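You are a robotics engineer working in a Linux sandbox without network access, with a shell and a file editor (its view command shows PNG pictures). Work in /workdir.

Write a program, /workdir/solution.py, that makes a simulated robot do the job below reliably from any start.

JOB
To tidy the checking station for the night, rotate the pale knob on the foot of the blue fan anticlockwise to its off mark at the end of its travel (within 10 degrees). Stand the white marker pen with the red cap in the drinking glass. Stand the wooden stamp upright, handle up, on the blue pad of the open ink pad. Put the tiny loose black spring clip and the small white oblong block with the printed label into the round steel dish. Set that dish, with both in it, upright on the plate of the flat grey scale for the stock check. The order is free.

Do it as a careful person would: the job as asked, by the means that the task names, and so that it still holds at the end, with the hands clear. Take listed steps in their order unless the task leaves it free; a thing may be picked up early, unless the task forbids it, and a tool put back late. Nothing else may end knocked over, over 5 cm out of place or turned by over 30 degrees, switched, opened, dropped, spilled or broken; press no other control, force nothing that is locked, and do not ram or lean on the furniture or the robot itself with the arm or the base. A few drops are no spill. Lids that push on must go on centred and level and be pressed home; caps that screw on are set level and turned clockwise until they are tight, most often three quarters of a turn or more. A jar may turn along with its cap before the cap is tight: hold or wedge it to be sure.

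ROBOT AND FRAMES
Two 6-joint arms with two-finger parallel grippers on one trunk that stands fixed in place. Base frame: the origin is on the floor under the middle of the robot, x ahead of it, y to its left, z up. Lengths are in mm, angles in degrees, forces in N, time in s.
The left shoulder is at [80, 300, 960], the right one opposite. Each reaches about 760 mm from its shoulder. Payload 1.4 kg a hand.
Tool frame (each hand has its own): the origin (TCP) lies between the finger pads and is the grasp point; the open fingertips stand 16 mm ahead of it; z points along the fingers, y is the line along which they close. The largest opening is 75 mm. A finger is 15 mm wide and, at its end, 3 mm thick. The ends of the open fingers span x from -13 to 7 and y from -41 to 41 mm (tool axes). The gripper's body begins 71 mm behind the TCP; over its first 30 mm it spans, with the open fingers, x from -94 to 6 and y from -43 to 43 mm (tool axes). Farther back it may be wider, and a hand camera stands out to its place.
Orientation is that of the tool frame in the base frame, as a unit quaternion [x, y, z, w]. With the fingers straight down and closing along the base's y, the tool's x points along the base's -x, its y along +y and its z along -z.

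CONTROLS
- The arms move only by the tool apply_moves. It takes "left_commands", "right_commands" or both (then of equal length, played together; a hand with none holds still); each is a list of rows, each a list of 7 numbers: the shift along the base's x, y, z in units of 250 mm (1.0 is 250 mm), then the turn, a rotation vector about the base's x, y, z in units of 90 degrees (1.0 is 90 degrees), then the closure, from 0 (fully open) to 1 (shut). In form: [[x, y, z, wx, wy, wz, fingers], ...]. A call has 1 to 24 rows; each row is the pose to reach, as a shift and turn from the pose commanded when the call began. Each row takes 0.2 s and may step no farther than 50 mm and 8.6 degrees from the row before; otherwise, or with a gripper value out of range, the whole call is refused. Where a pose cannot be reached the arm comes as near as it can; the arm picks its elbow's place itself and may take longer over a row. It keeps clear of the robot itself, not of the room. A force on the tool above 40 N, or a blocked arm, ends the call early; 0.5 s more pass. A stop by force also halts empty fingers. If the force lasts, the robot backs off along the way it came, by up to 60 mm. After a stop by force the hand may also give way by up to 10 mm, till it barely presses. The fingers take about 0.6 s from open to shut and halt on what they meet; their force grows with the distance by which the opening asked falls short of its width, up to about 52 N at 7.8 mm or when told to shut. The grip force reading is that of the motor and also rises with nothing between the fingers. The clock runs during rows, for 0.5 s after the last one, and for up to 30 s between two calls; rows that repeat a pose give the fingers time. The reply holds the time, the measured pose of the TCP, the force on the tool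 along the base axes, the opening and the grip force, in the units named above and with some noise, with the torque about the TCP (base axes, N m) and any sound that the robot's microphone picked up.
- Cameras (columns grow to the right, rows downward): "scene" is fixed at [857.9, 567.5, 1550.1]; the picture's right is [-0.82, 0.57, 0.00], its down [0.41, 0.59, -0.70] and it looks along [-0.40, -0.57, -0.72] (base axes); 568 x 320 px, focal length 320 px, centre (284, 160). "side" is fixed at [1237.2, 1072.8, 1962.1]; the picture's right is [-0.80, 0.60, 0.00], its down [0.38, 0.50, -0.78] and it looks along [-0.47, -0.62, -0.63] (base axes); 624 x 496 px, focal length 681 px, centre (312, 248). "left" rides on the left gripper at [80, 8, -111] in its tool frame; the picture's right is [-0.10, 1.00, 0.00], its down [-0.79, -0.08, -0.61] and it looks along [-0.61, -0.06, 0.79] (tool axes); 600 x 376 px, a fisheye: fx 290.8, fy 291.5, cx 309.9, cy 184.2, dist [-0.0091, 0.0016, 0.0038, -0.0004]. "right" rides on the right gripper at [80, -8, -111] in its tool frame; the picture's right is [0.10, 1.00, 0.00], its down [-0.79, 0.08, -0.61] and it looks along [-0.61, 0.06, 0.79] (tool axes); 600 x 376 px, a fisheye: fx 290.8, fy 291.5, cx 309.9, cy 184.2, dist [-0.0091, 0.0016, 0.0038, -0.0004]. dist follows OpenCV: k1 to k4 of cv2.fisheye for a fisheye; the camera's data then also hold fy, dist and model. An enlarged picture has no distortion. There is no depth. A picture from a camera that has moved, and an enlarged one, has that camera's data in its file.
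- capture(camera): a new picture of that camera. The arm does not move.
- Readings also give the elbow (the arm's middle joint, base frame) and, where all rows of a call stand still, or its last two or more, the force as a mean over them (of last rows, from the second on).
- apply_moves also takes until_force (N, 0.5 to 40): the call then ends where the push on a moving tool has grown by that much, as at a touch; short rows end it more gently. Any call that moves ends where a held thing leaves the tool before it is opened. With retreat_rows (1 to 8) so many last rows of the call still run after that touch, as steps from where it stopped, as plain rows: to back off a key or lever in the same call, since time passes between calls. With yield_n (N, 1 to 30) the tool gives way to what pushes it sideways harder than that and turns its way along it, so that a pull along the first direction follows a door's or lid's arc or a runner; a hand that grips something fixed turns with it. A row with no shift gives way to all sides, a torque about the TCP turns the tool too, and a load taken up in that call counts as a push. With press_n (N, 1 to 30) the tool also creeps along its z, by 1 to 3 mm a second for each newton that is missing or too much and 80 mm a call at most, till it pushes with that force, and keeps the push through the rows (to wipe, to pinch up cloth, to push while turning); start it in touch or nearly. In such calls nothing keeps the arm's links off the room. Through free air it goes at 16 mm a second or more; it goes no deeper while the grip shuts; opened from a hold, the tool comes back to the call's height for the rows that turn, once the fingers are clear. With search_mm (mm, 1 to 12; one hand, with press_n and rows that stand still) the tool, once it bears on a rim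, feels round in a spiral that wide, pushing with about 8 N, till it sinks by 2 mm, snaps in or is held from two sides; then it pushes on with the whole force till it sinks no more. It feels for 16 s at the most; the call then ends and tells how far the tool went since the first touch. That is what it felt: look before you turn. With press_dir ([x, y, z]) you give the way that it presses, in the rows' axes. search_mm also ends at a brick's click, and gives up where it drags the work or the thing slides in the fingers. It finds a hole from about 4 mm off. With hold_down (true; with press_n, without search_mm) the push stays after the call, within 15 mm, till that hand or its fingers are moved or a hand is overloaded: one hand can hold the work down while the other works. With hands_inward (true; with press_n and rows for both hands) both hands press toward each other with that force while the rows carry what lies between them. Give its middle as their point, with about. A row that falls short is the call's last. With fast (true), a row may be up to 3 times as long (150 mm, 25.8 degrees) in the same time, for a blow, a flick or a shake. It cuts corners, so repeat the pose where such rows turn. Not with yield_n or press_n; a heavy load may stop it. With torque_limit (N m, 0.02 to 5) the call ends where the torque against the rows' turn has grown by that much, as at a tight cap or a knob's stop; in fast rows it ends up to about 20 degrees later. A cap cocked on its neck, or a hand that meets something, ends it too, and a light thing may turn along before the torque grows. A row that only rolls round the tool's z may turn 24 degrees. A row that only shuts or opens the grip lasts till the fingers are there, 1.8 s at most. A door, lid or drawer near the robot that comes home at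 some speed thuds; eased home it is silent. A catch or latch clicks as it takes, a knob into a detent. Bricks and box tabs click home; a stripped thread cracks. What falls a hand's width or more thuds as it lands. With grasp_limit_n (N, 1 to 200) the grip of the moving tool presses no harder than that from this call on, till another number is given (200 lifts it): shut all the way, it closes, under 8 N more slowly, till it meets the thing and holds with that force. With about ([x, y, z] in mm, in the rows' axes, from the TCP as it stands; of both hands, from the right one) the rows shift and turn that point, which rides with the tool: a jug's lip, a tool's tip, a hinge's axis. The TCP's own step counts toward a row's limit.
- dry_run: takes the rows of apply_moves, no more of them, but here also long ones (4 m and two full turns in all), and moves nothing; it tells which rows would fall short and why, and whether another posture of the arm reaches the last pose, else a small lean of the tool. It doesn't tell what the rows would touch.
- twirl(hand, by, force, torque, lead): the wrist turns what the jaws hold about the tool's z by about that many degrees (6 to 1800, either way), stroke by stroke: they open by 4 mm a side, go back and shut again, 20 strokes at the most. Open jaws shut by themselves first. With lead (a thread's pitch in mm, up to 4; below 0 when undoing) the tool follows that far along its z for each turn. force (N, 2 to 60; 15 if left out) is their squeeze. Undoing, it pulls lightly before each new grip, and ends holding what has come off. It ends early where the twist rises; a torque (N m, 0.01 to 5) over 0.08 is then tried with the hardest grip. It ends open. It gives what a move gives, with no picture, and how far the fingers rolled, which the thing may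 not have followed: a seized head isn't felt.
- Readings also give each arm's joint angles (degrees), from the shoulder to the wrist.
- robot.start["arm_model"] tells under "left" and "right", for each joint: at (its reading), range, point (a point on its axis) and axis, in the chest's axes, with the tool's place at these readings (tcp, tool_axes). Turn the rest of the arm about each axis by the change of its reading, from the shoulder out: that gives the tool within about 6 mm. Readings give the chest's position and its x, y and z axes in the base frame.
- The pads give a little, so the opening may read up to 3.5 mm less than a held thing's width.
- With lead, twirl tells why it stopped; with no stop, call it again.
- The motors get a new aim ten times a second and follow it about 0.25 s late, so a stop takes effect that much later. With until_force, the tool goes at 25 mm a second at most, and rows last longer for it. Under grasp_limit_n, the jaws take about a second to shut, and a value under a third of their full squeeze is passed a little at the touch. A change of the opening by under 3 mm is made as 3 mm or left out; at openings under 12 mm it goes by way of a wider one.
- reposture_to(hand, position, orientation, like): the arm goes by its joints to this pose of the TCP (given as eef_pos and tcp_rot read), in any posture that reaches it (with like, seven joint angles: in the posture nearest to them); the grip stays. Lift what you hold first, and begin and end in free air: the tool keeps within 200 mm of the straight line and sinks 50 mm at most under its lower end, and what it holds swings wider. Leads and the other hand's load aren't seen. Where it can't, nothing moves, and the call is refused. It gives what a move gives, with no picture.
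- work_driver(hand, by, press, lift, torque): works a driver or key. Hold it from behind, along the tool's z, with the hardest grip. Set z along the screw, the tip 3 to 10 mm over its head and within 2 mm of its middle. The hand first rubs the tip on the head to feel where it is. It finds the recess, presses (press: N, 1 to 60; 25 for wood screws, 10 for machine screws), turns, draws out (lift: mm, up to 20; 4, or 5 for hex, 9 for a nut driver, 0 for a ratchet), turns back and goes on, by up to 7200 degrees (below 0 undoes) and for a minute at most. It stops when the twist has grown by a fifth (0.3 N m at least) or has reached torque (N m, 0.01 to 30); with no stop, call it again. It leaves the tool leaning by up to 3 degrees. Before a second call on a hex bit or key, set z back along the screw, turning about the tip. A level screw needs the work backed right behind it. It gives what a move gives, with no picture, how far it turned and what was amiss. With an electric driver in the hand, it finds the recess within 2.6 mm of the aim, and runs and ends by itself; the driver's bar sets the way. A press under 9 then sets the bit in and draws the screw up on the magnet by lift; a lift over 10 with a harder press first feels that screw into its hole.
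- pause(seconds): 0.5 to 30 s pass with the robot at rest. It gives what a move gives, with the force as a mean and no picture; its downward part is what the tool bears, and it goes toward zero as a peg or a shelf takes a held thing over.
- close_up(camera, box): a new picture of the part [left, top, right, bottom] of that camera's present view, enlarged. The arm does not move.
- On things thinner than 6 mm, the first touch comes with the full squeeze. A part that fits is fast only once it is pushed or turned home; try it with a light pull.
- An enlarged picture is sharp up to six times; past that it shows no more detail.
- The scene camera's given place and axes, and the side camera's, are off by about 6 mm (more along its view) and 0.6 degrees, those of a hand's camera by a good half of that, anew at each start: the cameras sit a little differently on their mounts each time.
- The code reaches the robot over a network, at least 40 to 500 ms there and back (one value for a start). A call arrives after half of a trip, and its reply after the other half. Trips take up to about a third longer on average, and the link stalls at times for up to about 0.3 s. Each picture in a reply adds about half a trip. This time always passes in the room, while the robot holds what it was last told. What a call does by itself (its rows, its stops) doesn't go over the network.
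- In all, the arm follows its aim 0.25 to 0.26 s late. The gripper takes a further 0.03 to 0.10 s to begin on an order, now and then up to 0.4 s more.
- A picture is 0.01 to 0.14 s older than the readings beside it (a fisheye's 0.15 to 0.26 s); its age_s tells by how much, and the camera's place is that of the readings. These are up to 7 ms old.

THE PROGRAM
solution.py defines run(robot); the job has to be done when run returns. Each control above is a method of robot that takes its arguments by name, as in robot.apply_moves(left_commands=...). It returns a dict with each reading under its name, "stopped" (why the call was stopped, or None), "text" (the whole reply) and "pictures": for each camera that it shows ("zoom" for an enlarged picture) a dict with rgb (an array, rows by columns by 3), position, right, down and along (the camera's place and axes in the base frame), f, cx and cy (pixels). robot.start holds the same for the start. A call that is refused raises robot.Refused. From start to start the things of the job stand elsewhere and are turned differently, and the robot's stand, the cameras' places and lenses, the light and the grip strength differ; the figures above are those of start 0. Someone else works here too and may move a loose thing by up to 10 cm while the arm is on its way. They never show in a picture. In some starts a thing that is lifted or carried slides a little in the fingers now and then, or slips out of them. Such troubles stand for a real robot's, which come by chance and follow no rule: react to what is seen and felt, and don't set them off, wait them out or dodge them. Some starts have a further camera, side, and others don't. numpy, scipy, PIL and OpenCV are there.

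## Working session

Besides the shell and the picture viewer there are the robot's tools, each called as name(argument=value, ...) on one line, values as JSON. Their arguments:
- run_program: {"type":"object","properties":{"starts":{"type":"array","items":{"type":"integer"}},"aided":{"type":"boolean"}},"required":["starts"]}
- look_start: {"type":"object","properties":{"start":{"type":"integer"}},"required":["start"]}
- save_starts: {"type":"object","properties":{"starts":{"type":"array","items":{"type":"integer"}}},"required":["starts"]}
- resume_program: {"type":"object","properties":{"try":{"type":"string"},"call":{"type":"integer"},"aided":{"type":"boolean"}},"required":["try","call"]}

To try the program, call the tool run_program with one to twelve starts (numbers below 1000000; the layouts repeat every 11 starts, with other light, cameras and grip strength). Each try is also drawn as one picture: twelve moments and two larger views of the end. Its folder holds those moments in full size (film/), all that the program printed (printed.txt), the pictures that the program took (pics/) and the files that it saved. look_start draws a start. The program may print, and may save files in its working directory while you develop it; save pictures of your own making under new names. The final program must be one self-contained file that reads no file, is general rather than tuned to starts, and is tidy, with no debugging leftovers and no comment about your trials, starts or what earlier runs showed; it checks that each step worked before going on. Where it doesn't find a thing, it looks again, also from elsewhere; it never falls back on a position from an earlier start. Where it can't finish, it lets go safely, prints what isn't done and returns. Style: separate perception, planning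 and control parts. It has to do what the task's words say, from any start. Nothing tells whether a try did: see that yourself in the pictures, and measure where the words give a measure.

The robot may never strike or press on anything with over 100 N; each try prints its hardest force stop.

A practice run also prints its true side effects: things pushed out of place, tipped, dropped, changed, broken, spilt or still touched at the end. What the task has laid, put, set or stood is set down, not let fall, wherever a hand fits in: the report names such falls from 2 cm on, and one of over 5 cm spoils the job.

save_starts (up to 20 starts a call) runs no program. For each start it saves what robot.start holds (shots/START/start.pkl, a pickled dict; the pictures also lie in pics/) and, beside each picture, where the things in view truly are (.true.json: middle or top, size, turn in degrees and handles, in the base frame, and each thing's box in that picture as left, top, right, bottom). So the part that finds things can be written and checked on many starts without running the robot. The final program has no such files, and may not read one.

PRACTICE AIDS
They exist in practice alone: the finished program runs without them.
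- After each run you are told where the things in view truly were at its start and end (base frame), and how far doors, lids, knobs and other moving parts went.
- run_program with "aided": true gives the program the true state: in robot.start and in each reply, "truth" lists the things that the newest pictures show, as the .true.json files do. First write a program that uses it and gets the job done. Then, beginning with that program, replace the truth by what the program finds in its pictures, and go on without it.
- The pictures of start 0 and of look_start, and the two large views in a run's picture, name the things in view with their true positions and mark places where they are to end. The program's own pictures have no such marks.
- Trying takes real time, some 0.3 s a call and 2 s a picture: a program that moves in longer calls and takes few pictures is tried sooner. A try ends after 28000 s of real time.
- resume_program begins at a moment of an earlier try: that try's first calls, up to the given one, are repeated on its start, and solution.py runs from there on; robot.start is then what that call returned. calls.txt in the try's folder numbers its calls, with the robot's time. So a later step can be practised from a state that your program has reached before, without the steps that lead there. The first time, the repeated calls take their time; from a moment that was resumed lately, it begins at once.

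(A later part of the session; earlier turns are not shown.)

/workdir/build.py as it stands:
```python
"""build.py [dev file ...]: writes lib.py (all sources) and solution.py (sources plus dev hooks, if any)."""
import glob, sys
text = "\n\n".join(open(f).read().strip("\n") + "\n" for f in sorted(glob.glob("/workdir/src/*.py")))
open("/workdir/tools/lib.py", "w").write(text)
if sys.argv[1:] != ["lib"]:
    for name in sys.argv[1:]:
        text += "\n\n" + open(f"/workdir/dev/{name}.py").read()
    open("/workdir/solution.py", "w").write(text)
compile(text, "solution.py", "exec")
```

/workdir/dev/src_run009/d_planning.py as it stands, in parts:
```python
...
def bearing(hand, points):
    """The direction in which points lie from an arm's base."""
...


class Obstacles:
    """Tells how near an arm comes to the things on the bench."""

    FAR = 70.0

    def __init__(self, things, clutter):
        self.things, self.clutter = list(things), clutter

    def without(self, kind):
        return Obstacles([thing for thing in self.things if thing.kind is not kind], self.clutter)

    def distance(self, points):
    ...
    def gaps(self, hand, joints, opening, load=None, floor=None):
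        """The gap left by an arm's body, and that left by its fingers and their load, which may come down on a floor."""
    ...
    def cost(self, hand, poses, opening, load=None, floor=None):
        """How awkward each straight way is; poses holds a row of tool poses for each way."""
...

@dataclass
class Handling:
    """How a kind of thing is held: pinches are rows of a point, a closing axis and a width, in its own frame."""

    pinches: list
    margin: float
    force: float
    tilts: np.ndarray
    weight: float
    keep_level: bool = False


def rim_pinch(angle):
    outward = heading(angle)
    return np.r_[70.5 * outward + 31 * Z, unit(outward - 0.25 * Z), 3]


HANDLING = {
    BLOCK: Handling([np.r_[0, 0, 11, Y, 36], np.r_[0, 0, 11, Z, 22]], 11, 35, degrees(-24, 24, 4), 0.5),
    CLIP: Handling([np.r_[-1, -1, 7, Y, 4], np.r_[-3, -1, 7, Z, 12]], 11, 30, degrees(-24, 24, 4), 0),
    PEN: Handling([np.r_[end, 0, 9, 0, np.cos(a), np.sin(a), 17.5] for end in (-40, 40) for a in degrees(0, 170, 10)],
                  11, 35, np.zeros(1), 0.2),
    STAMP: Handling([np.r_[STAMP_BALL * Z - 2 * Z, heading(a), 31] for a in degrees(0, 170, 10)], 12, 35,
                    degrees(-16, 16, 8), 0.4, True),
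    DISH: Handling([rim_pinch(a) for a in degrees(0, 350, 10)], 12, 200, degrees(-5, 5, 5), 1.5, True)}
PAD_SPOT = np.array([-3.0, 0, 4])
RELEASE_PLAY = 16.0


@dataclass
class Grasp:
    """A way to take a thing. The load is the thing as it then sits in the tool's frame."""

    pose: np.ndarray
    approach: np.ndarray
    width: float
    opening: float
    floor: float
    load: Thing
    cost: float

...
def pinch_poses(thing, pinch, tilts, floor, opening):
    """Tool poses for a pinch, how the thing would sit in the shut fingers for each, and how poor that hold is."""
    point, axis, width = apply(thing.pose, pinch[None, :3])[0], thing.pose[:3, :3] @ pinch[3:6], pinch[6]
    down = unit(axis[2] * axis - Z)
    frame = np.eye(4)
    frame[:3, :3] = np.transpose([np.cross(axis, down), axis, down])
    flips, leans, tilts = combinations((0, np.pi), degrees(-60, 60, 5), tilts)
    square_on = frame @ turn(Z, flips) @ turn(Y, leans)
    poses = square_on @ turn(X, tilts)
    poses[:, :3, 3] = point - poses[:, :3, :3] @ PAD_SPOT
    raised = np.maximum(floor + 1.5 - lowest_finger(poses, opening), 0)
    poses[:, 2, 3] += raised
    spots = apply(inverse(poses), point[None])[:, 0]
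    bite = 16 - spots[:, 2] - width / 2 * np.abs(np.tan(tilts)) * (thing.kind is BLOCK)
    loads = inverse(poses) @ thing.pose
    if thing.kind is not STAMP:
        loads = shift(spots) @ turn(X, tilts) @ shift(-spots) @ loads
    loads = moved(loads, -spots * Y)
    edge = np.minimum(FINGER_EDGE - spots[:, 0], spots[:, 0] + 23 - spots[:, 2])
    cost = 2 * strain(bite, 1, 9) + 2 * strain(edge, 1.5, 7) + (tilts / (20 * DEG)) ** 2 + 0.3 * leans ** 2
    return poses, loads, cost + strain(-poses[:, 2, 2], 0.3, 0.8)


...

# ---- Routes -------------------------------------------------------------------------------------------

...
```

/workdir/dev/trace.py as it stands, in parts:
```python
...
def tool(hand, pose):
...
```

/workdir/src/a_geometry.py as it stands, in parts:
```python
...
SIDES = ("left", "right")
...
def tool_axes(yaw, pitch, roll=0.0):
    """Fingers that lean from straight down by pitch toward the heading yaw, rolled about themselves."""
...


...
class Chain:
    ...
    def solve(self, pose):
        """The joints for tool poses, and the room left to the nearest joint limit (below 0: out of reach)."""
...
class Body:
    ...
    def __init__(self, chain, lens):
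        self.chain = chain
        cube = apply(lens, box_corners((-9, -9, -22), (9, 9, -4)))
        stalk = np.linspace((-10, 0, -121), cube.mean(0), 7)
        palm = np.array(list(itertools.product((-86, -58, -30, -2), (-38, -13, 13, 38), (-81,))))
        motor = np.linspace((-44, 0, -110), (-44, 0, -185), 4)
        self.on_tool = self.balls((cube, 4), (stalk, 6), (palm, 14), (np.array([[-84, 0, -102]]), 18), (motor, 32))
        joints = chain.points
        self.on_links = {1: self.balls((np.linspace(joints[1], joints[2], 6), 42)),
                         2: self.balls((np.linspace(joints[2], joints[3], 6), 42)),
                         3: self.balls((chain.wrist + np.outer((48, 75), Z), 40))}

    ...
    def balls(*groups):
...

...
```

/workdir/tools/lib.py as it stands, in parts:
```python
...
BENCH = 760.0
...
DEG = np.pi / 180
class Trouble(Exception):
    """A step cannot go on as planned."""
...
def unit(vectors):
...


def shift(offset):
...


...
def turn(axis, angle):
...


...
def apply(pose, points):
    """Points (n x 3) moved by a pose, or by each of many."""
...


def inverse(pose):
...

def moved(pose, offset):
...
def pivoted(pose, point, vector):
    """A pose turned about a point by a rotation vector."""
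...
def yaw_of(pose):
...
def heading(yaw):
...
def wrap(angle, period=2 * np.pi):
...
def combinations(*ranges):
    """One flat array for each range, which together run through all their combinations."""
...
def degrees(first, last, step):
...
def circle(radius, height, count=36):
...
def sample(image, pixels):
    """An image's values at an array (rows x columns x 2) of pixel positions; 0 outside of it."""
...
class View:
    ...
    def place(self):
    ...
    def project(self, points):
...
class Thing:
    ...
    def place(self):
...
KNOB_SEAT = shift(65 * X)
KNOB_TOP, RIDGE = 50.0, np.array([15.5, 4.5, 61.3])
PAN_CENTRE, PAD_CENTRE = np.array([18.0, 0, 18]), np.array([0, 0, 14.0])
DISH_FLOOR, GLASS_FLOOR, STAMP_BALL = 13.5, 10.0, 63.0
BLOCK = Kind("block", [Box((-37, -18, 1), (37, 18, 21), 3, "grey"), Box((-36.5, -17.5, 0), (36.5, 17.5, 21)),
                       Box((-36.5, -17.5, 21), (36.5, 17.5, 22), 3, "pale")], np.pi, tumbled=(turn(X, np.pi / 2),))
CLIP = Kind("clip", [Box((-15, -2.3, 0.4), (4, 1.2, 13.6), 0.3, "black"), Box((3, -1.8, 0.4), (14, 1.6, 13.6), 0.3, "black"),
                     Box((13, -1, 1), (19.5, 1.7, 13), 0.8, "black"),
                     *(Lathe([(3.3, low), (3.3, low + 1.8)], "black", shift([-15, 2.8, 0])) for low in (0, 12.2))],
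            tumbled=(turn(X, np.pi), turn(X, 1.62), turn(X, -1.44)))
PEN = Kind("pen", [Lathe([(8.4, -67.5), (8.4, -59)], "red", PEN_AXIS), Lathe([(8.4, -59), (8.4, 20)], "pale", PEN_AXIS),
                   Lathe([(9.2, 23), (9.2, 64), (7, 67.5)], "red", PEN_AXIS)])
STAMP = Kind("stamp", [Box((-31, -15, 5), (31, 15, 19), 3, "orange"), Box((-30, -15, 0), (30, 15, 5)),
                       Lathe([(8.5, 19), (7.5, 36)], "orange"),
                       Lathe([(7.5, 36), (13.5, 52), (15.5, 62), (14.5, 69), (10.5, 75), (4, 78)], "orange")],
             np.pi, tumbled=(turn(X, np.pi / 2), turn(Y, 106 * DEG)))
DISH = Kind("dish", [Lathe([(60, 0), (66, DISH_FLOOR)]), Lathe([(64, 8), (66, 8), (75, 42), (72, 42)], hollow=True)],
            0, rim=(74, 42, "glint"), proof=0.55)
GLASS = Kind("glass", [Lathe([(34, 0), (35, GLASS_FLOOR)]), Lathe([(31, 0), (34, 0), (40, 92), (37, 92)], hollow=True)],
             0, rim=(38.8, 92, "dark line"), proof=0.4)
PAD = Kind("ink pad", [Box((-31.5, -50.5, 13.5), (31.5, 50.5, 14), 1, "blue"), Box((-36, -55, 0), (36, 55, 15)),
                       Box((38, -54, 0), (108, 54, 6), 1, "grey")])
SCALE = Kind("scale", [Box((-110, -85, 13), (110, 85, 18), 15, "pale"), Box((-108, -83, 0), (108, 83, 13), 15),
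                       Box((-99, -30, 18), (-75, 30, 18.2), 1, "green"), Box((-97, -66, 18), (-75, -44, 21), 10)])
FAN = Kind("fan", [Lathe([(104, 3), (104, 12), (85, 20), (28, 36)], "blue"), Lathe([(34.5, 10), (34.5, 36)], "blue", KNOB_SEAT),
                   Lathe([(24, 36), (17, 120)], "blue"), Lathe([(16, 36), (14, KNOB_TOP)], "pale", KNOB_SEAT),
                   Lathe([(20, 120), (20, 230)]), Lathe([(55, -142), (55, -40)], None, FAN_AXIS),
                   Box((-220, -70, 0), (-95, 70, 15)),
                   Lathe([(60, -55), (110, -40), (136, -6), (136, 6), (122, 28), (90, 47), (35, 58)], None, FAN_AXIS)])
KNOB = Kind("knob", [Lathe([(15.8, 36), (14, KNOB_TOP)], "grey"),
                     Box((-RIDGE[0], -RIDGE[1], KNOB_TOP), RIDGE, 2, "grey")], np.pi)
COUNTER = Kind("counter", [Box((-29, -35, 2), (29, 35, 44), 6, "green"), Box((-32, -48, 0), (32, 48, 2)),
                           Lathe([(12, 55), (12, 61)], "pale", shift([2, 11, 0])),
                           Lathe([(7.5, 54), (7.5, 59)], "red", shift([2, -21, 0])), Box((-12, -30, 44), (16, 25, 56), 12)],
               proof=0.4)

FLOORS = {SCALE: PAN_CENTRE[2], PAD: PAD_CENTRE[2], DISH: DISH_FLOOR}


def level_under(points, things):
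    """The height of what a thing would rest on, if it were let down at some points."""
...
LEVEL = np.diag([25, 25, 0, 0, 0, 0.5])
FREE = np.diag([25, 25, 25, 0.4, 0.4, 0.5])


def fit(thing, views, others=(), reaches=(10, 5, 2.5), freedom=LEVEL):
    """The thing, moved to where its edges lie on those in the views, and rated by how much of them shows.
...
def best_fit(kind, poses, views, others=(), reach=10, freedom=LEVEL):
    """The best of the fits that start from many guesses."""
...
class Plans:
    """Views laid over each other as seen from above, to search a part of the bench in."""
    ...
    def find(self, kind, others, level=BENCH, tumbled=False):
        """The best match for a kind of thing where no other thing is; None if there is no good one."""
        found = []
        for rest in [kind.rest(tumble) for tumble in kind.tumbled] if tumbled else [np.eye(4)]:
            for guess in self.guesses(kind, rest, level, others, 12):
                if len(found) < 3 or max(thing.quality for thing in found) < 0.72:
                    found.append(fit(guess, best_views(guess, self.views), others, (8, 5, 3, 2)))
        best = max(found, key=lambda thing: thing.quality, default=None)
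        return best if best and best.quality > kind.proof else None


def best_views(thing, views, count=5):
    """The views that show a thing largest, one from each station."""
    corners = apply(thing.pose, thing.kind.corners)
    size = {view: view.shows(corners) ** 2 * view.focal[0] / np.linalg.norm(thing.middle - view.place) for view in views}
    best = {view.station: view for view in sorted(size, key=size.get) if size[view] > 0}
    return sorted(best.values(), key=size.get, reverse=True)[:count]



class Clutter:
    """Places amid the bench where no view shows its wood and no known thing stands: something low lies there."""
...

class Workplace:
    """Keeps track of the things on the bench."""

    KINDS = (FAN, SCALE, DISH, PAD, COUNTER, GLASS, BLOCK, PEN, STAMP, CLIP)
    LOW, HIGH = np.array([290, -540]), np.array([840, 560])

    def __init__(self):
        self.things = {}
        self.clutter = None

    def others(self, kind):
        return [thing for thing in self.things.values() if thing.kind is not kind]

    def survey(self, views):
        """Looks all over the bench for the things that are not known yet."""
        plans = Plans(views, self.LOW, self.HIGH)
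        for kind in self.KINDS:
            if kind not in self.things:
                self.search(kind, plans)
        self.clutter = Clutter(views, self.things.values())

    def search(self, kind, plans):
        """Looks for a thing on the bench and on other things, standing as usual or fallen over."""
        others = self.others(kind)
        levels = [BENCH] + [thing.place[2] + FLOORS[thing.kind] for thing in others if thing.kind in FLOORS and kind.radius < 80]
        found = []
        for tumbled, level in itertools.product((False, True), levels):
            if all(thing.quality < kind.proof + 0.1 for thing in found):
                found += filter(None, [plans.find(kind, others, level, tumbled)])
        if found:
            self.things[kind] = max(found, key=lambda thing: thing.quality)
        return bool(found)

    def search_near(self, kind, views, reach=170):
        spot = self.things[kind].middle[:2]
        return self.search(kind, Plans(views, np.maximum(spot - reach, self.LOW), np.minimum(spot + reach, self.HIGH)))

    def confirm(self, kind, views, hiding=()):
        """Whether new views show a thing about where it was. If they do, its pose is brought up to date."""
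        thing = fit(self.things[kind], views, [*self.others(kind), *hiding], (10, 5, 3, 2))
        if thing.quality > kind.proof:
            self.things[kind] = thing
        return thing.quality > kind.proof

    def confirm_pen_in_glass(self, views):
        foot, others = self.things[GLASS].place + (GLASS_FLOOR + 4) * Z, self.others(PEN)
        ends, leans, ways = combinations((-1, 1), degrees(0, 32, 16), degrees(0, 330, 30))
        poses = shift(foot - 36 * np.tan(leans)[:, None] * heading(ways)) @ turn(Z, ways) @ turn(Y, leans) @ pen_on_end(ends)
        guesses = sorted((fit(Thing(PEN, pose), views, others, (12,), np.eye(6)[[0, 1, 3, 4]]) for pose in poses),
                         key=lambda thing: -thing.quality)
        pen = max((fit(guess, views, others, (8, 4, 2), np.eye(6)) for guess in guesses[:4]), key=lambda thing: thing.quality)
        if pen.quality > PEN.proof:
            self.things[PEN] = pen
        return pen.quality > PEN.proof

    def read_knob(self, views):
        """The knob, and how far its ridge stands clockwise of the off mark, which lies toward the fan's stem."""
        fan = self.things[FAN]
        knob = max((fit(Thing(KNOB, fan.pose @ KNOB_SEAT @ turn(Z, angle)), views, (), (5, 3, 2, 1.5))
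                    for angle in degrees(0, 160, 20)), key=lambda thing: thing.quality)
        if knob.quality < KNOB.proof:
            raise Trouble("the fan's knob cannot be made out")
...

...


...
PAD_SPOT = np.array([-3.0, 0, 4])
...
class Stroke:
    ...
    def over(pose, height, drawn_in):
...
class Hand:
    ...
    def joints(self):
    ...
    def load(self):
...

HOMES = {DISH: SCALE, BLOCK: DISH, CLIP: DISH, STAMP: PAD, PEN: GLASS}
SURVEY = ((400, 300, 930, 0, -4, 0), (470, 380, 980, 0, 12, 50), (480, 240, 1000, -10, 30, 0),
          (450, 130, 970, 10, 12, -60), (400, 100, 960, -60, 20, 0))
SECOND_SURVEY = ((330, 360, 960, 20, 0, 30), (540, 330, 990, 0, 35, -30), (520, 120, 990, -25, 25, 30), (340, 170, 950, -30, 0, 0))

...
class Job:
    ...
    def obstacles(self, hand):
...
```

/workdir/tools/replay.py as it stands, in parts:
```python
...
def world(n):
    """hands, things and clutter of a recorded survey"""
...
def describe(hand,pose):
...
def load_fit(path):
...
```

```bash
cd /workdir && python - <<'EOF'
s=open('src/c_things.py').read()
i=s.index('class Workplace:')
s=s[:i].rstrip('\n')+'''


class Workplace:
    """Keeps track of the things on the bench."""

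    KINDS = (FAN, SCALE, DISH, PAD, COUNTER, GLASS, BLOCK, PEN, STAMP, CLIP)
    LOW, HIGH = np.array([270, -560]), np.array([840, 600])

    def __init__(self):
        self.things = {}
        self.clutter = None

    def others(self, kind):
        return [thing for thing in self.things.values() if thing.kind is not kind]

    def survey(self, views):
        """Looks all over the bench for the things whose places are not known."""
        plans = Plans(views, self.LOW, self.HIGH)
        for kind in self.KINDS:
            if kind not in self.things:
                self.search(kind, plans)

    def search_near(self, kind, views, reach=170):
        spot = self.things[kind].middle[:2]
        low = np.clip(spot - reach, self.LOW, self.HIGH - reach)
        return self.search(kind, Plans(views, low, np.minimum(low + 2 * reach, self.HIGH)))

    def search(self, kind, plans):
        """Looks for a thing on the bench, on other things and in its home, standing as usual or fallen over."""
        others = self.others(kind)
        floors = [thing.place[2] + FLOORS[thing.kind] for thing in others if thing.kind in FLOORS and kind in HOMES]
        found = []
        for tumbled, level in itertools.product((False, True), (BENCH, *floors)):
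            if all(thing.quality < 0.72 for thing in found):
                found += plans.find(kind, others, level, tumbled)
        if kind in (PEN, BLOCK) and HOMES[kind] in self.things and all(thing.quality < 0.72 for thing in found):
            found.append(self.fit_at_home(kind, plans.views))
        return bool(found) and self.accept(max(found, key=rating))

    def fit_at_home(self, kind, views):
        """The best match for the pen as it may lean in the glass, or for the block as it may lie in the dish."""
        foot = self.things[HOMES[kind]].place
        if kind is PEN:
            ends, leans, ways = combinations((-1, 1), degrees(12, 30, 18), degrees(0, 330, 30))
            feet = foot + (GLASS_FLOOR + 4) * Z - 36 * np.tan(leans)[:, None] * heading(ways)
            poses, freedom = shift(feet) @ turn(Z, ways) @ turn(Y, leans) @ pen_on_end(ends), UPRIGHT
        else:
            spots = foot + np.vstack([DISH_FLOOR * Z, circle(20, DISH_FLOOR, 6)])
            poses, freedom = (shift(spots)[:, None] @ turn(Z, degrees(0, 160, 20))).reshape(-1, 4, 4), LEVEL
        return best_fit(kind, poses, best_views(Thing(kind, poses[0]), views, 3), self.others(kind), 12, freedom)

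    def match(self, kind, views, hiding=()):
        """A thing as new views show it about where it was."""
        if kind is PEN and self.is_placed(PEN):
            return self.fit_at_home(PEN, views)
        known, others = self.things[kind], [*self.others(kind), *hiding]
        views = best_views(known, views)
        flips = pivoted(known.pose, known.middle, np.pi * known.pose[:3, :3].T) if kind is CLIP else ()
        thing = best_fit(kind, [known.pose, *flips], views, others)
        if kind in HOMES and len(views) > 1 and thing.quality < 0.7:
            tilted = fit(thing, views, others, (10, 7, 4, 2), FREE)
            if tilted.quality > thing.quality + 0.12:
                return tilted
        return thing

    def accept(self, thing):
        """Takes a match as the thing's new pose, if it is good enough."""
        if thing.quality > thing.kind.proof:
            self.things[thing.kind] = thing
        return thing.quality > thing.kind.proof

    def is_placed(self, kind):
        """Whether a thing, as last seen, is where it belongs."""
        if kind not in self.things or HOMES[kind] not in self.things:
            return False
        thing = self.things[kind]
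        pose = inverse(self.things[HOMES[kind]].pose) @ thing.pose
        points, middle = apply(pose, kind.vertices), apply(pose, kind.middle[None])[0]
        lowest = points[points[:, 2].argmin()]
        if kind is PEN:
            return np.hypot(*lowest[:2]) < 42 and abs(pose[2, 0]) > 0.7
        if kind is STAMP:
            return thing.tilt < 10 * DEG and np.all(np.abs(middle[:2]) < (12, 18)) and lowest[2] > 7
        if kind is DISH:
            return thing.tilt < 6 * DEG and np.all(np.abs(middle - PAN_CENTRE)[:2] < 13) and lowest[2] > 9
        return np.hypot(*middle[:2]) < 62 and middle[2] < 42


def pen_on_end(upper_end):
    """The pen's pose when it stands at the origin with its cap up (1) or down (-1)."""
    return shift(67.5 * Z) @ turn(Y, -upper_end * np.pi / 2) @ shift(-9 * Z)


def read_knob(fan, views):
    """The knob, and how far its ridge stands clockwise of the off mark."""
    seat = Thing(KNOB, fan.pose @ KNOB_SEAT)
    views = best_views(seat, views)
    knob = best_fit(KNOB, seat.pose @ turn(Z, degrees(0, 160, 20)), views, (), 7)
    if knob.quality < KNOB.proof:
        raise Trouble("the fan's knob cannot be made out")
    off = find_off_mark(knob.place, yaw_of(fan.pose) + np.pi, views)
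    return knob, wrap(off - yaw_of(knob.pose) - 70 * DEG, np.pi) + 70 * DEG


def find_off_mark(axis, expected, views):
    """The direction of the figure 0 on the dial. The figures 1 and 2 follow it clockwise, 60 degrees apart."""
    ways = expected + degrees(-150, 30, 1)
    ring = axis + DIAL * Z + np.arange(23.5, 30)[:, None, None] * heading(ways)
    ink = np.zeros(len(ways))
    for view in views:
        pixels = view.project(ring)
        red = sample(view.rgb, pixels)[..., 0] * (sample(view.clear, pixels) > 0.99)
        ink += cv2.morphologyEx(red, cv2.MORPH_TOPHAT, np.ones((1, 15), np.uint8)).mean(0)
    ink = np.convolve(ink, np.hanning(21), "same")
    comb = ink[20:41] + ink[80:101] + ink[140:161]
    return ways[140 + comb.argmax()] if 0 < comb.argmax() < 20 else expected


def fit_load(load, tool, views):
    """A held thing, in the tool's frame, where views show it. It may have slid, swung or sagged between the pads."""
    expected, pads, (x, y, z) = tool @ load.pose, apply(tool, PAD_SPOT[None])[0], tool[:3, :3].T
    turns = np.array([0.09 * x, 0.12 * y, 0.07 * z])
    freedom = np.block([[np.array([2.5 * x, y, 2.5 * z]), np.zeros((3, 3))],
                        [np.cross(turns, apply(expected, load.kind.middle[None]) - pads), turns]])
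    views = best_views(Thing(load.kind, expected), views)
    seen = fit(Thing(load.kind, expected), views, (), (5, 3, 2), freedom)
    if seen.quality < 0.8:
        most = 12 if load.kind is DISH else 72
        slides, swings, sags = combinations((0, 8), degrees(-most, most, 12), degrees(-7, 7, 7))
        poses = moved(expected, slides[:, None] * unit(y[2] * y - Z))
        poses = pivoted(poses, pads, swings[:, None] * y + sags[:, None] * x)
        other = best_fit(load.kind, poses, views, (), 7, freedom)
        seen = other if other.quality > max(seen.quality + 0.08, 0.6) else seen
    return Thing(load.kind, inverse(tool) @ seen.pose, seen.quality, views)
'''
s=s.replace('''KNOB_TOP, RIDGE = 50.0, np.array([15.5, 4.5, 61.3])''','''DIAL, KNOB_TOP, RIDGE = 36.0, 50.0, np.array([15.5, 4.5, 61.3])''')
s=s.replace('''            tumbled=(turn(X, np.pi), turn(X, 1.62), turn(X, -1.44)))''','''            tumbled=(turn(X, np.pi), turn(X, 1.62), turn(X, -1.44)), proof=0.6)''')
s=s.replace('''

FLOORS = {SCALE: PAN_CENTRE[2], PAD: PAD_CENTRE[2], DISH: DISH_FLOOR}
''','''
HOMES = {DISH: SCALE, BLOCK: DISH, CLIP: DISH, STAMP: PAD, PEN: GLASS}
FLOORS = {SCALE: PAN_CENTRE[2], PAD: PAD_CENTRE[2], DISH: DISH_FLOOR}
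''')
s=s.replace('''FREE = np.diag([25, 25, 25, 0.4, 0.4, 0.5])
''','''FREE = np.diag([25, 25, 25, 0.4, 0.4, 0.5])
UPRIGHT = np.diag([12, 12, 3, 0.25, 0.25, 0.25])
''')
s=s.replace('''        """The best match for a kind of thing where no other thing is; None if there is no good one."""''','''        """Matches for a kind of thing on some level, where no other thing is."""''')
s=s.replace('''        best = max(found, key=lambda thing: thing.quality, default=None)
        return best if best and best.quality > kind.proof else None
''','''        return found
''')
s=s.replace('''reverse=True)[:count]



class Clutter''','''reverse=True)[:count]


class Clutter''')
open('src/c_things.py','w').write(s)
EOF
python build.py lib && cat > /tmp/k3.py <<'EOF'
import sys,glob; sys.path.insert(0,'/workdir/tools')
from replay import *
import lib
fs=sorted(glob.glob('runs/009_start*/fit_*[0-9]_knob.pkl'),key=lambda f:(f[:17],int(f.split('_')[-2])))
for f in fs[:9]+fs[-16:]:
    t,b,vs,o,T=load_fit(f); out=[]
    for dy in (-5,0,5):
        fan=Thing(FAN,shift(t.place+[2,-2,0])@turn(Z,(124+dy)*DEG)@inverse(KNOB_SEAT))
        k,s=read_knob(fan,vs); out.append(round(np.degrees(s),1))
    print(f[14:17],f.split('_')[-2],T['desk fan speed dial']['now'],out,round(k.quality,2))
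for f in sorted(glob.glob('runs/009_start*/fit_*penglass.pkl')):
    t,b,vs,o,T=load_fit(f); w=Workplace(); w.things={x.kind:x for x in o}; w.things[PEN]=t; t0=time.time()
    r=w.fit_at_home(PEN,vs); w.things[PEN]=r
    print(f,len(vs),round(r.quality,2),r.middle,t.middle,T['marker pen']['centre'],w.is_placed(PEN),round(time.time()-t0,1))
EOF
OMP_NUM_THREADS=1 python /tmp/k3.py
```

```text
100 062 80.0 [np.float64(78.6), np.float64(75.7), np.float64(74.0)] 0.97
100 102 59.9 [np.float64(58.1), np.float64(58.0), np.float64(57.8)] 0.99
100 139 60.0 [np.float64(58.4), np.float64(58.4), np.float64(59.5)] 0.99
100 177 34.1 [np.float64(31.4), np.float64(31.4), np.float64(35.3)] 0.98
100 201 0.0 [np.float64(0.3), np.float64(0.6), np.float64(1.1)] 0.98
104 055 80.0 [np.float64(78.3), np.float64(79.4), np.float64(78.7)] 0.99
104 078 59.7 [np.float64(60.5), np.float64(60.4), np.float64(60.3)] 0.99
104 104 59.8 [np.float64(60.3), np.float64(60.3), np.float64(60.3)] 0.99
104 136 59.8 [np.float64(60.4), np.float64(60.5), np.float64(60.4)] 0.99
105 068 80.0 [np.float64(77.6), np.float64(76.2), np.float64(76.5)] 0.99
105 105 71.0 [np.float64(69.4), np.float64(69.6), np.float64(69.7)] 0.99
105 140 59.9 [np.float64(60.2), np.float64(58.8), np.float64(58.7)] 1.0
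105 173 59.8 [np.float64(60.6), np.float64(60.4), np.float64(60.5)] 1.0
105 209 59.9 [np.float64(60.8), np.float64(60.9), np.float64(61.2)] 1.0
105 239 59.9 [np.float64(60.7), np.float64(60.9), np.float64(60.5)] 1.0
105 271 59.9 [np.float64(60.7), np.float64(60.6), np.float64(60.8)] 1.0
105 302 59.9 [np.float64(61.0), np.float64(61.0), np.float64(61.1)] 1.0
105 337 59.9 [np.float64(60.9), np.float64(61.2), np.float64(60.8)] 1.0
105 365 59.9 [np.float64(60.6), np.float64(60.5), np.float64(60.7)] 1.0
105 827 60.0 [np.float64(60.5), np.float64(60.5), np.float64(60.6)] 0.99
105 862 59.9 [np.float64(62.2), np.float64(61.4), np.float64(62.6)] 0.99
105 899 59.9 [np.float64(61.0), np.float64(60.5), np.float64(61.2)] 0.99
105 938 59.9 [np.float64(61.4), np.float64(60.8), np.float64(61.5)] 0.99
105 978 59.9 [np.float64(61.2), np.float64(60.8), np.float64(61.3)] 0.99
105 1013 0.0 [np.float64(-1.1), np.float64(-1.0), np.float64(-1.0)] 0.99
runs/009_start100/fit_680_penglass.pkl 1 0.85 [706.62 180.61 833.62] [704.46 182.81 837.05] [714.0, 192.0, 836.0] True 0.4
runs/009_start104/fit_759_penglass.pkl 1 0.58 [667.4  160.39 831.93] [664.21 161.24 836.58] [668.0, 138.0, 831.0] True 0.4
runs/009_start105/fit_808_penglass.pkl 1 0.52 [602.75 122.15 831.78] [604.51 122.33 829.28] [602.0, 133.0, 836.0] True 0.3
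```

```bash
cd /workdir && python - <<'EOF'
s=open('src/d_planning.py').read()
i=s.index('@dataclass\nclass Stroke:'); j=s.index('# ---- Routes')
s=s[:i]+'''@dataclass
class Stroke:
    """The flat end of the shut fingers, lying on its side, pushes the knob's ridge round by its near end.

    Angles are the way that this end points. The fan's cage leaves no room for the gripper to take hold of the knob.
    """

    axis: np.ndarray
    start: float
    end: float
    axes: np.ndarray

    TIP = np.array([-6.5, 0, 16])
    SPOT = np.array([10, -RIDGE[1], RIDGE[2] - 3])

    def pose(self, angle, gap=0.0):
        """The tool's pose when it touches the ridge at some angle, or stays behind it by a gap."""
        tip = self.axis + turn(Z, angle)[:3, :3] @ (self.SPOT - gap * Y)
        return shift(tip - self.axes[..., :3, :3] @ self.TIP) @ self.axes

    def angle(self, pose):
        """The angle that the ridge must have come to, with the tool at a pose."""
        tip = apply(pose, self.TIP[None])[0] - self.axis
        angle = np.arctan2(tip[1], tip[0]) + np.arcsin(min(-self.SPOT[1] / np.hypot(*tip[:2]), 1))
        return self.end + wrap(angle - self.end)

    def push(self, angle):
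        """The direction to push in: along the fingers at first, and square to the ridge once that is past them."""
        fingers = np.arctan2(self.axes[1, 2], self.axes[0, 2])
        return heading(fingers + max(wrap(angle + np.pi / 2 - fingers), 0)) - 0.15 * Z

    def drawn_back(self, pose, distance):
        return moved(pose, -distance * unit(self.axes[..., :3, 2] - 0.1 * Z))

    def standby(self):
        return self.drawn_back(self.pose(self.start), 35)


def plan_stroke(hand, knob, setting, obstacles):
    """The best way for a hand to push the knob anticlockwise by its setting, and its cost."""
    ahead = bearing(hand, knob.place)
    start = ahead - np.pi / 2 - setting / 2
    start += wrap(yaw_of(knob.pose) - start, np.pi)
    yaws, pitches, rolls = combinations(ahead + degrees(-40, 40, 4), degrees(42, 78, 3), degrees(-100, -80, 10))
    ways = Stroke(knob.place, start, start + setting, tool_axes(yaws, pitches, rolls))
    poses = np.stack([ways.standby(), *(ways.pose(start + share * (setting + 12 * DEG)) for share in (0, 0.5, 1))], 1)
    costs = (obstacles.cost(hand, poses, 0.0, None, knob.place[2] + RIDGE[2]) + 2 * (rolls + np.pi / 2) ** 2
             + 8 * wrap(yaws - ways.end - 58 * DEG) ** 2 + (yaws - ahead) ** 2 + 3 * (pitches - 69 * DEG) ** 2)
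    return Stroke(knob.place, start, ways.end, ways.axes[costs.argmin()]), costs.min()


'''+s[j:]
s=s.replace('''    """How a kind of thing is held: pinches are rows of a point, a closing axis and a width, in its own frame."""
''','''    """How a kind of thing is held. Pinches are rows of a point, a closing axis and a width, in its own frame.

    The margin is the room beside each open finger, and the sag is how far the thing's weight turns it in the pads.
    """
''')
s=s.replace('''    keep_level: bool = False
''','''    keep_level: bool = False
    sag: float = 0.0
''')
s=s.replace('''12, 200, degrees(-5, 5, 5), 1.5, True)}''','''12, 200, degrees(-5, 5, 5), 2.9, True, 6 * DEG)}''')
s=s.replace('''    loads = moved(loads, -spots * Y)
''','''    loads = moved(loads, -spots * Y)
    tipping = unit(np.cross(Z, thing.middle - point)) @ poses[:, :3, :3]
    loads = pivoted(loads, spots, HANDLING[thing.kind].sag * tipping)
''')
open('src/d_planning.py','w').write(s)
s=open('src/a_geometry.py').read()
s=s.replace('''        self.on_links = {1: self.balls((np.linspace(joints[1], joints[2], 6), 42)),''','''        self.on_links = {1: self.balls((np.linspace(joints[1], joints[2], 6), 50), (joints[2:3], 62)),''')
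open('src/a_geometry.py','w').write(s)
EOF
python build.py lib && cat > /tmp/p6.py <<'EOF'
import sys; sys.path.insert(0,'/workdir/tools')
from replay import *
for n in range(100,111):
    hands,T,cl=world(n); ob=Obstacles(T.values(),cl)
    for side in SIDES:
      h=hands[side]
      for setting in (80,):
        knob=Thing(KNOB,T[FAN].pose@KNOB_SEAT@turn(Z,-setting*DEG))
        s,c=plan_stroke(h,knob,setting*DEG,ob)
        if c<np.inf:
            P=s.pose(s.start); yaw=np.degrees(np.arctan2(P[1,2],P[0,2])); J=h.solve(np.array([s.standby(),P,s.pose(s.end+.2)]))[0]
            print(n,side,f"cost {c:.1f} yaw {yaw:.0f} rel {yaw-np.degrees(bearing(h,knob.place)):.0f} end {np.degrees(s.end):.0f}",describe(h,P),'x axis',P[:3,0],'gaps',ob.gaps(h,J,0.,None,821.)[0].round(), np.round(Obstacles([T[FAN]],cl).gaps(h,np.array([h.solve(moved(s.pose(s.start+.4),d))[0] for d in (-15*Y,15*Z)]),0.,None,821.)[0]))
EOF
OMP_NUM_THREADS=1 python /tmp/p6.py; cat /tmp/p1.py
```

```text
100 right cost 2.7 yaw 2 rel -12 end -57 p69 j5 18 j6 -82 r26 x axis [ 0.04 -1.   -0.  ] gaps [8. 8. 8.] [8. 8.]
101 right cost 2.6 yaw 7 rel -4 end -54 p69 j5 8 j6 -87 r30 x axis [ 0.12 -0.99 -0.  ] gaps [8. 8. 8.] [8. 8.]
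102 left cost 3.9 yaw -15 rel 20 end -57 p78 j5 23 j6 95 r13 x axis [-0.26 -0.97 -0.  ] gaps [8. 8. 8.] [8. 8.]
102 right cost 2.7 yaw 3 rel -12 end -57 p69 j5 19 j6 -82 r35 x axis [ 0.05 -1.   -0.  ] gaps [8. 8. 8.] [8. 8.]
103 right cost 2.7 yaw 6 rel -8 end -55 p69 j5 13 j6 -85 r23 x axis [ 0.1  -0.99 -0.  ] gaps [8. 8. 8.] [8. 8.]
104 right cost 2.7 yaw 4 rel -12 end -54 p69 j5 18 j6 -83 r19 x axis [ 0.07 -1.   -0.  ] gaps [8. 8. 8.] [8. 8.]
105 right cost 2.6 yaw 1 rel 0 end -57 p69 j5 5 j6 -88 r27 x axis [ 0.02 -1.   -0.  ] gaps [8. 8. 8.] [8. 8.]
106 left cost 3.0 yaw -3 rel 28 end -54 p69 j5 31 j6 104 r13 x axis [-0.05 -1.   -0.  ] gaps [8. 8. 8.] [8. 8.]
106 right cost 2.7 yaw 8 rel -12 end -54 p69 j5 18 j6 -82 r31 x axis [ 0.13 -0.99 -0.  ] gaps [8. 8. 8.] [8. 8.]
107 left cost 3.6 yaw -11 rel 24 end -56 p78 j5 28 j6 97 r14 x axis [-0.19 -0.98 -0.  ] gaps [8. 8. 8.] [8. 8.]
107 right cost 2.7 yaw 3 rel -12 end -56 p69 j5 19 j6 -82 r35 x axis [ 0.06 -1.   -0.  ] gaps [8. 8. 8.] [8. 8.]
108 right cost 2.7 yaw 4 rel -12 end -54 p69 j5 18 j6 -82 r22 x axis [ 0.06 -1.   -0.  ] gaps [8. 8. 8.] [8. 8.]
109 left cost 2.9 yaw -3 rel 28 end -57 p72 j5 32 j6 102 r13 x axis [-0.06 -1.   -0.  ] gaps [8. 8. 8.] [8. 8.]
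109 right cost 2.7 yaw 3 rel -16 end -57 p69 j5 23 j6 -80 r30 x axis [ 0.06 -1.   -0.  ] gaps [8. 8. 8.] [8. 8.]
110 right cost 2.7 yaw 5 rel -12 end -56 p69 j5 18 j6 -82 r20 x axis [ 0.09 -1.   -0.  ] gaps [8. 8. 8.] [8. 8.]
import sys; sys.path.insert(0,'/workdir/tools')
from replay import *
for n in sys.argv[1:]:
    hands,T,cl=world(n); t0=time.time(); out=[]
    def tr(k,home,T):
        res={s:plan_transfer(h,T[k],T[home],Obstacles(T.values(),cl)) for s,h in hands.items()}
        s=min(res,key=lambda s:res[s][2]); g,r,c=res[s]
        out.append(f"{k.name} "+(f"{s[0]} {g.cost:.1f}+{r.cost:.1f}" if g else "NONE"))
        if g: return {**T,k:Thing(k,r.pose@g.load.pose)}
        return T
    T1=tr(BLOCK,DISH,T); T1=tr(CLIP,DISH,T1); out.append('||')
    T2=tr(DISH,SCALE,T); T2=tr(BLOCK,DISH,T2); T2=tr(CLIP,DISH,T2); T2=tr(STAMP,PAD,T2); T2=tr(PEN,GLASS,T2)
    print(n,round(time.time()-t0),'; '.join(out),flush=True)
```

```bash
cd /workdir && sed -i 's/    FAR = 70.0/    FAR = 105.0/' src/d_planning.py && python build.py lib && export OMP_NUM_THREADS=1 && (python /tmp/p6.py | grep right | cut -c1-140 & python /tmp/p1.py 100 101 102 103 104 105 106 107 108 109 110 > /tmp/p1.txt; wait; cat /tmp/p1.txt)
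```

```text
100 right cost 0.0 yaw 2 rel -12 end -57 p69 j5 18 j6 -82 r26 x axis [ 0.04 -1.   -0.  ] gaps [41. 35. 30.] [34. 31.]
101 right cost 0.0 yaw 7 rel -4 end -54 p69 j5 8 j6 -87 r30 x axis [ 0.12 -0.99 -0.  ] gaps [41. 30. 29.] [34. 30.]
102 right cost 0.1 yaw 3 rel -12 end -57 p69 j5 19 j6 -82 r35 x axis [ 0.05 -1.   -0.  ] gaps [41. 35. 29.] [34. 31.]
103 right cost 0.0 yaw 6 rel -8 end -55 p69 j5 13 j6 -85 r23 x axis [ 0.1  -0.99 -0.  ] gaps [41. 32. 28.] [34. 30.]
104 right cost 0.0 yaw 4 rel -12 end -54 p69 j5 18 j6 -83 r19 x axis [ 0.07 -1.   -0.  ] gaps [41. 37. 30.] [35. 32.]
105 right cost 0.0 yaw 1 rel 0 end -57 p69 j5 5 j6 -88 r27 x axis [ 0.02 -1.   -0.  ] gaps [41. 35. 30.] [34. 32.]
106 right cost 0.1 yaw 8 rel -12 end -54 p69 j5 18 j6 -82 r31 x axis [ 0.13 -0.99 -0.  ] gaps [41. 31. 28.] [33. 29.]
107 right cost 0.0 yaw 3 rel -12 end -56 p69 j5 19 j6 -82 r35 x axis [ 0.06 -1.   -0.  ] gaps [41. 34. 30.] [34. 31.]
108 right cost 0.0 yaw 4 rel -12 end -54 p69 j5 18 j6 -82 r22 x axis [ 0.06 -1.   -0.  ] gaps [41. 35. 30.] [35. 32.]
109 right cost 0.1 yaw 3 rel -16 end -57 p69 j5 23 j6 -80 r30 x axis [ 0.06 -1.   -0.  ] gaps [41. 33. 29.] [34. 30.]
110 right cost 0.1 yaw 5 rel -12 end -56 p69 j5 18 j6 -82 r20 x axis [ 0.09 -1.   -0.  ] gaps [41. 32. 28.] [33. 29.]
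100 19 block r 0.4+0.0; clip l 3.9+2.3; ||; dish r 0.2+0.0; block r 0.4+0.1; clip l 4.3+2.8; stamp l 0.0+0.0; pen l 0.1+0.6
101 16 block r 0.0+0.0; clip r 4.6+0.0; ||; dish r 0.2+0.0; block r 0.0+0.0; clip l 6.9+0.2; stamp l 0.0+0.0; pen l 0.1+0.0
102 24 block r 0.5+0.0; clip l 2.1+0.3; ||; dish r 0.2+0.0; block r 0.0+0.1; clip l 2.3+2.4; stamp l 0.0+0.0; pen l 0.1+0.3
103 11 block r 7.4+0.0; clip l 3.6+5.9; ||; dish r 0.2+0.0; block r 1.7+0.1; clip l 5.7+2.7; stamp l 0.1+0.0; pen l 0.1+0.0
104 15 block r 3.7+0.0; clip l 2.9+4.9; ||; dish r 0.2+0.0; block r 2.0+0.0; clip l 4.2+0.2; stamp l 0.0+0.0; pen l 0.1+0.3
105 25 block r 0.0+0.1; clip r 1.7+3.4; ||; dish r 0.2+0.0; block r 0.0+0.1; clip r 1.7+3.3; stamp l 0.0+0.0; pen l 0.1+0.3
106 24 block r 0.6+0.1; clip l 1.9+3.5; ||; dish r 0.1+0.0; block r 0.0+0.1; clip l 1.9+3.1; stamp l 0.0+0.3; pen l 0.1+0.0
107 26 block r 0.0+0.1; clip r 3.7+2.2; ||; dish r 0.2+0.0; block r 0.0+0.1; clip l 2.4+2.4; stamp l 0.0+0.3; pen l 0.1+0.0
108 15 block r 2.0+0.0; clip l 3.1+1.9; ||; dish r 0.2+0.0; block r 1.6+0.1; clip l 4.3+2.8; stamp l 0.0+0.2; pen l 1.1+0.3
109 25 block r 0.0+0.1; clip r 6.0+2.1; ||; dish r 0.2+0.0; block r 0.0+0.1; clip l 2.0+3.1; stamp l 0.0+0.2; pen l 0.2+0.0
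110 16 block r 1.1+0.1; clip NONE; ||; dish l 0.2+0.0; block r 1.1+0.3; clip l 4.2+0.7; stamp l 0.0+0.2; pen l 0.1+0.3
```

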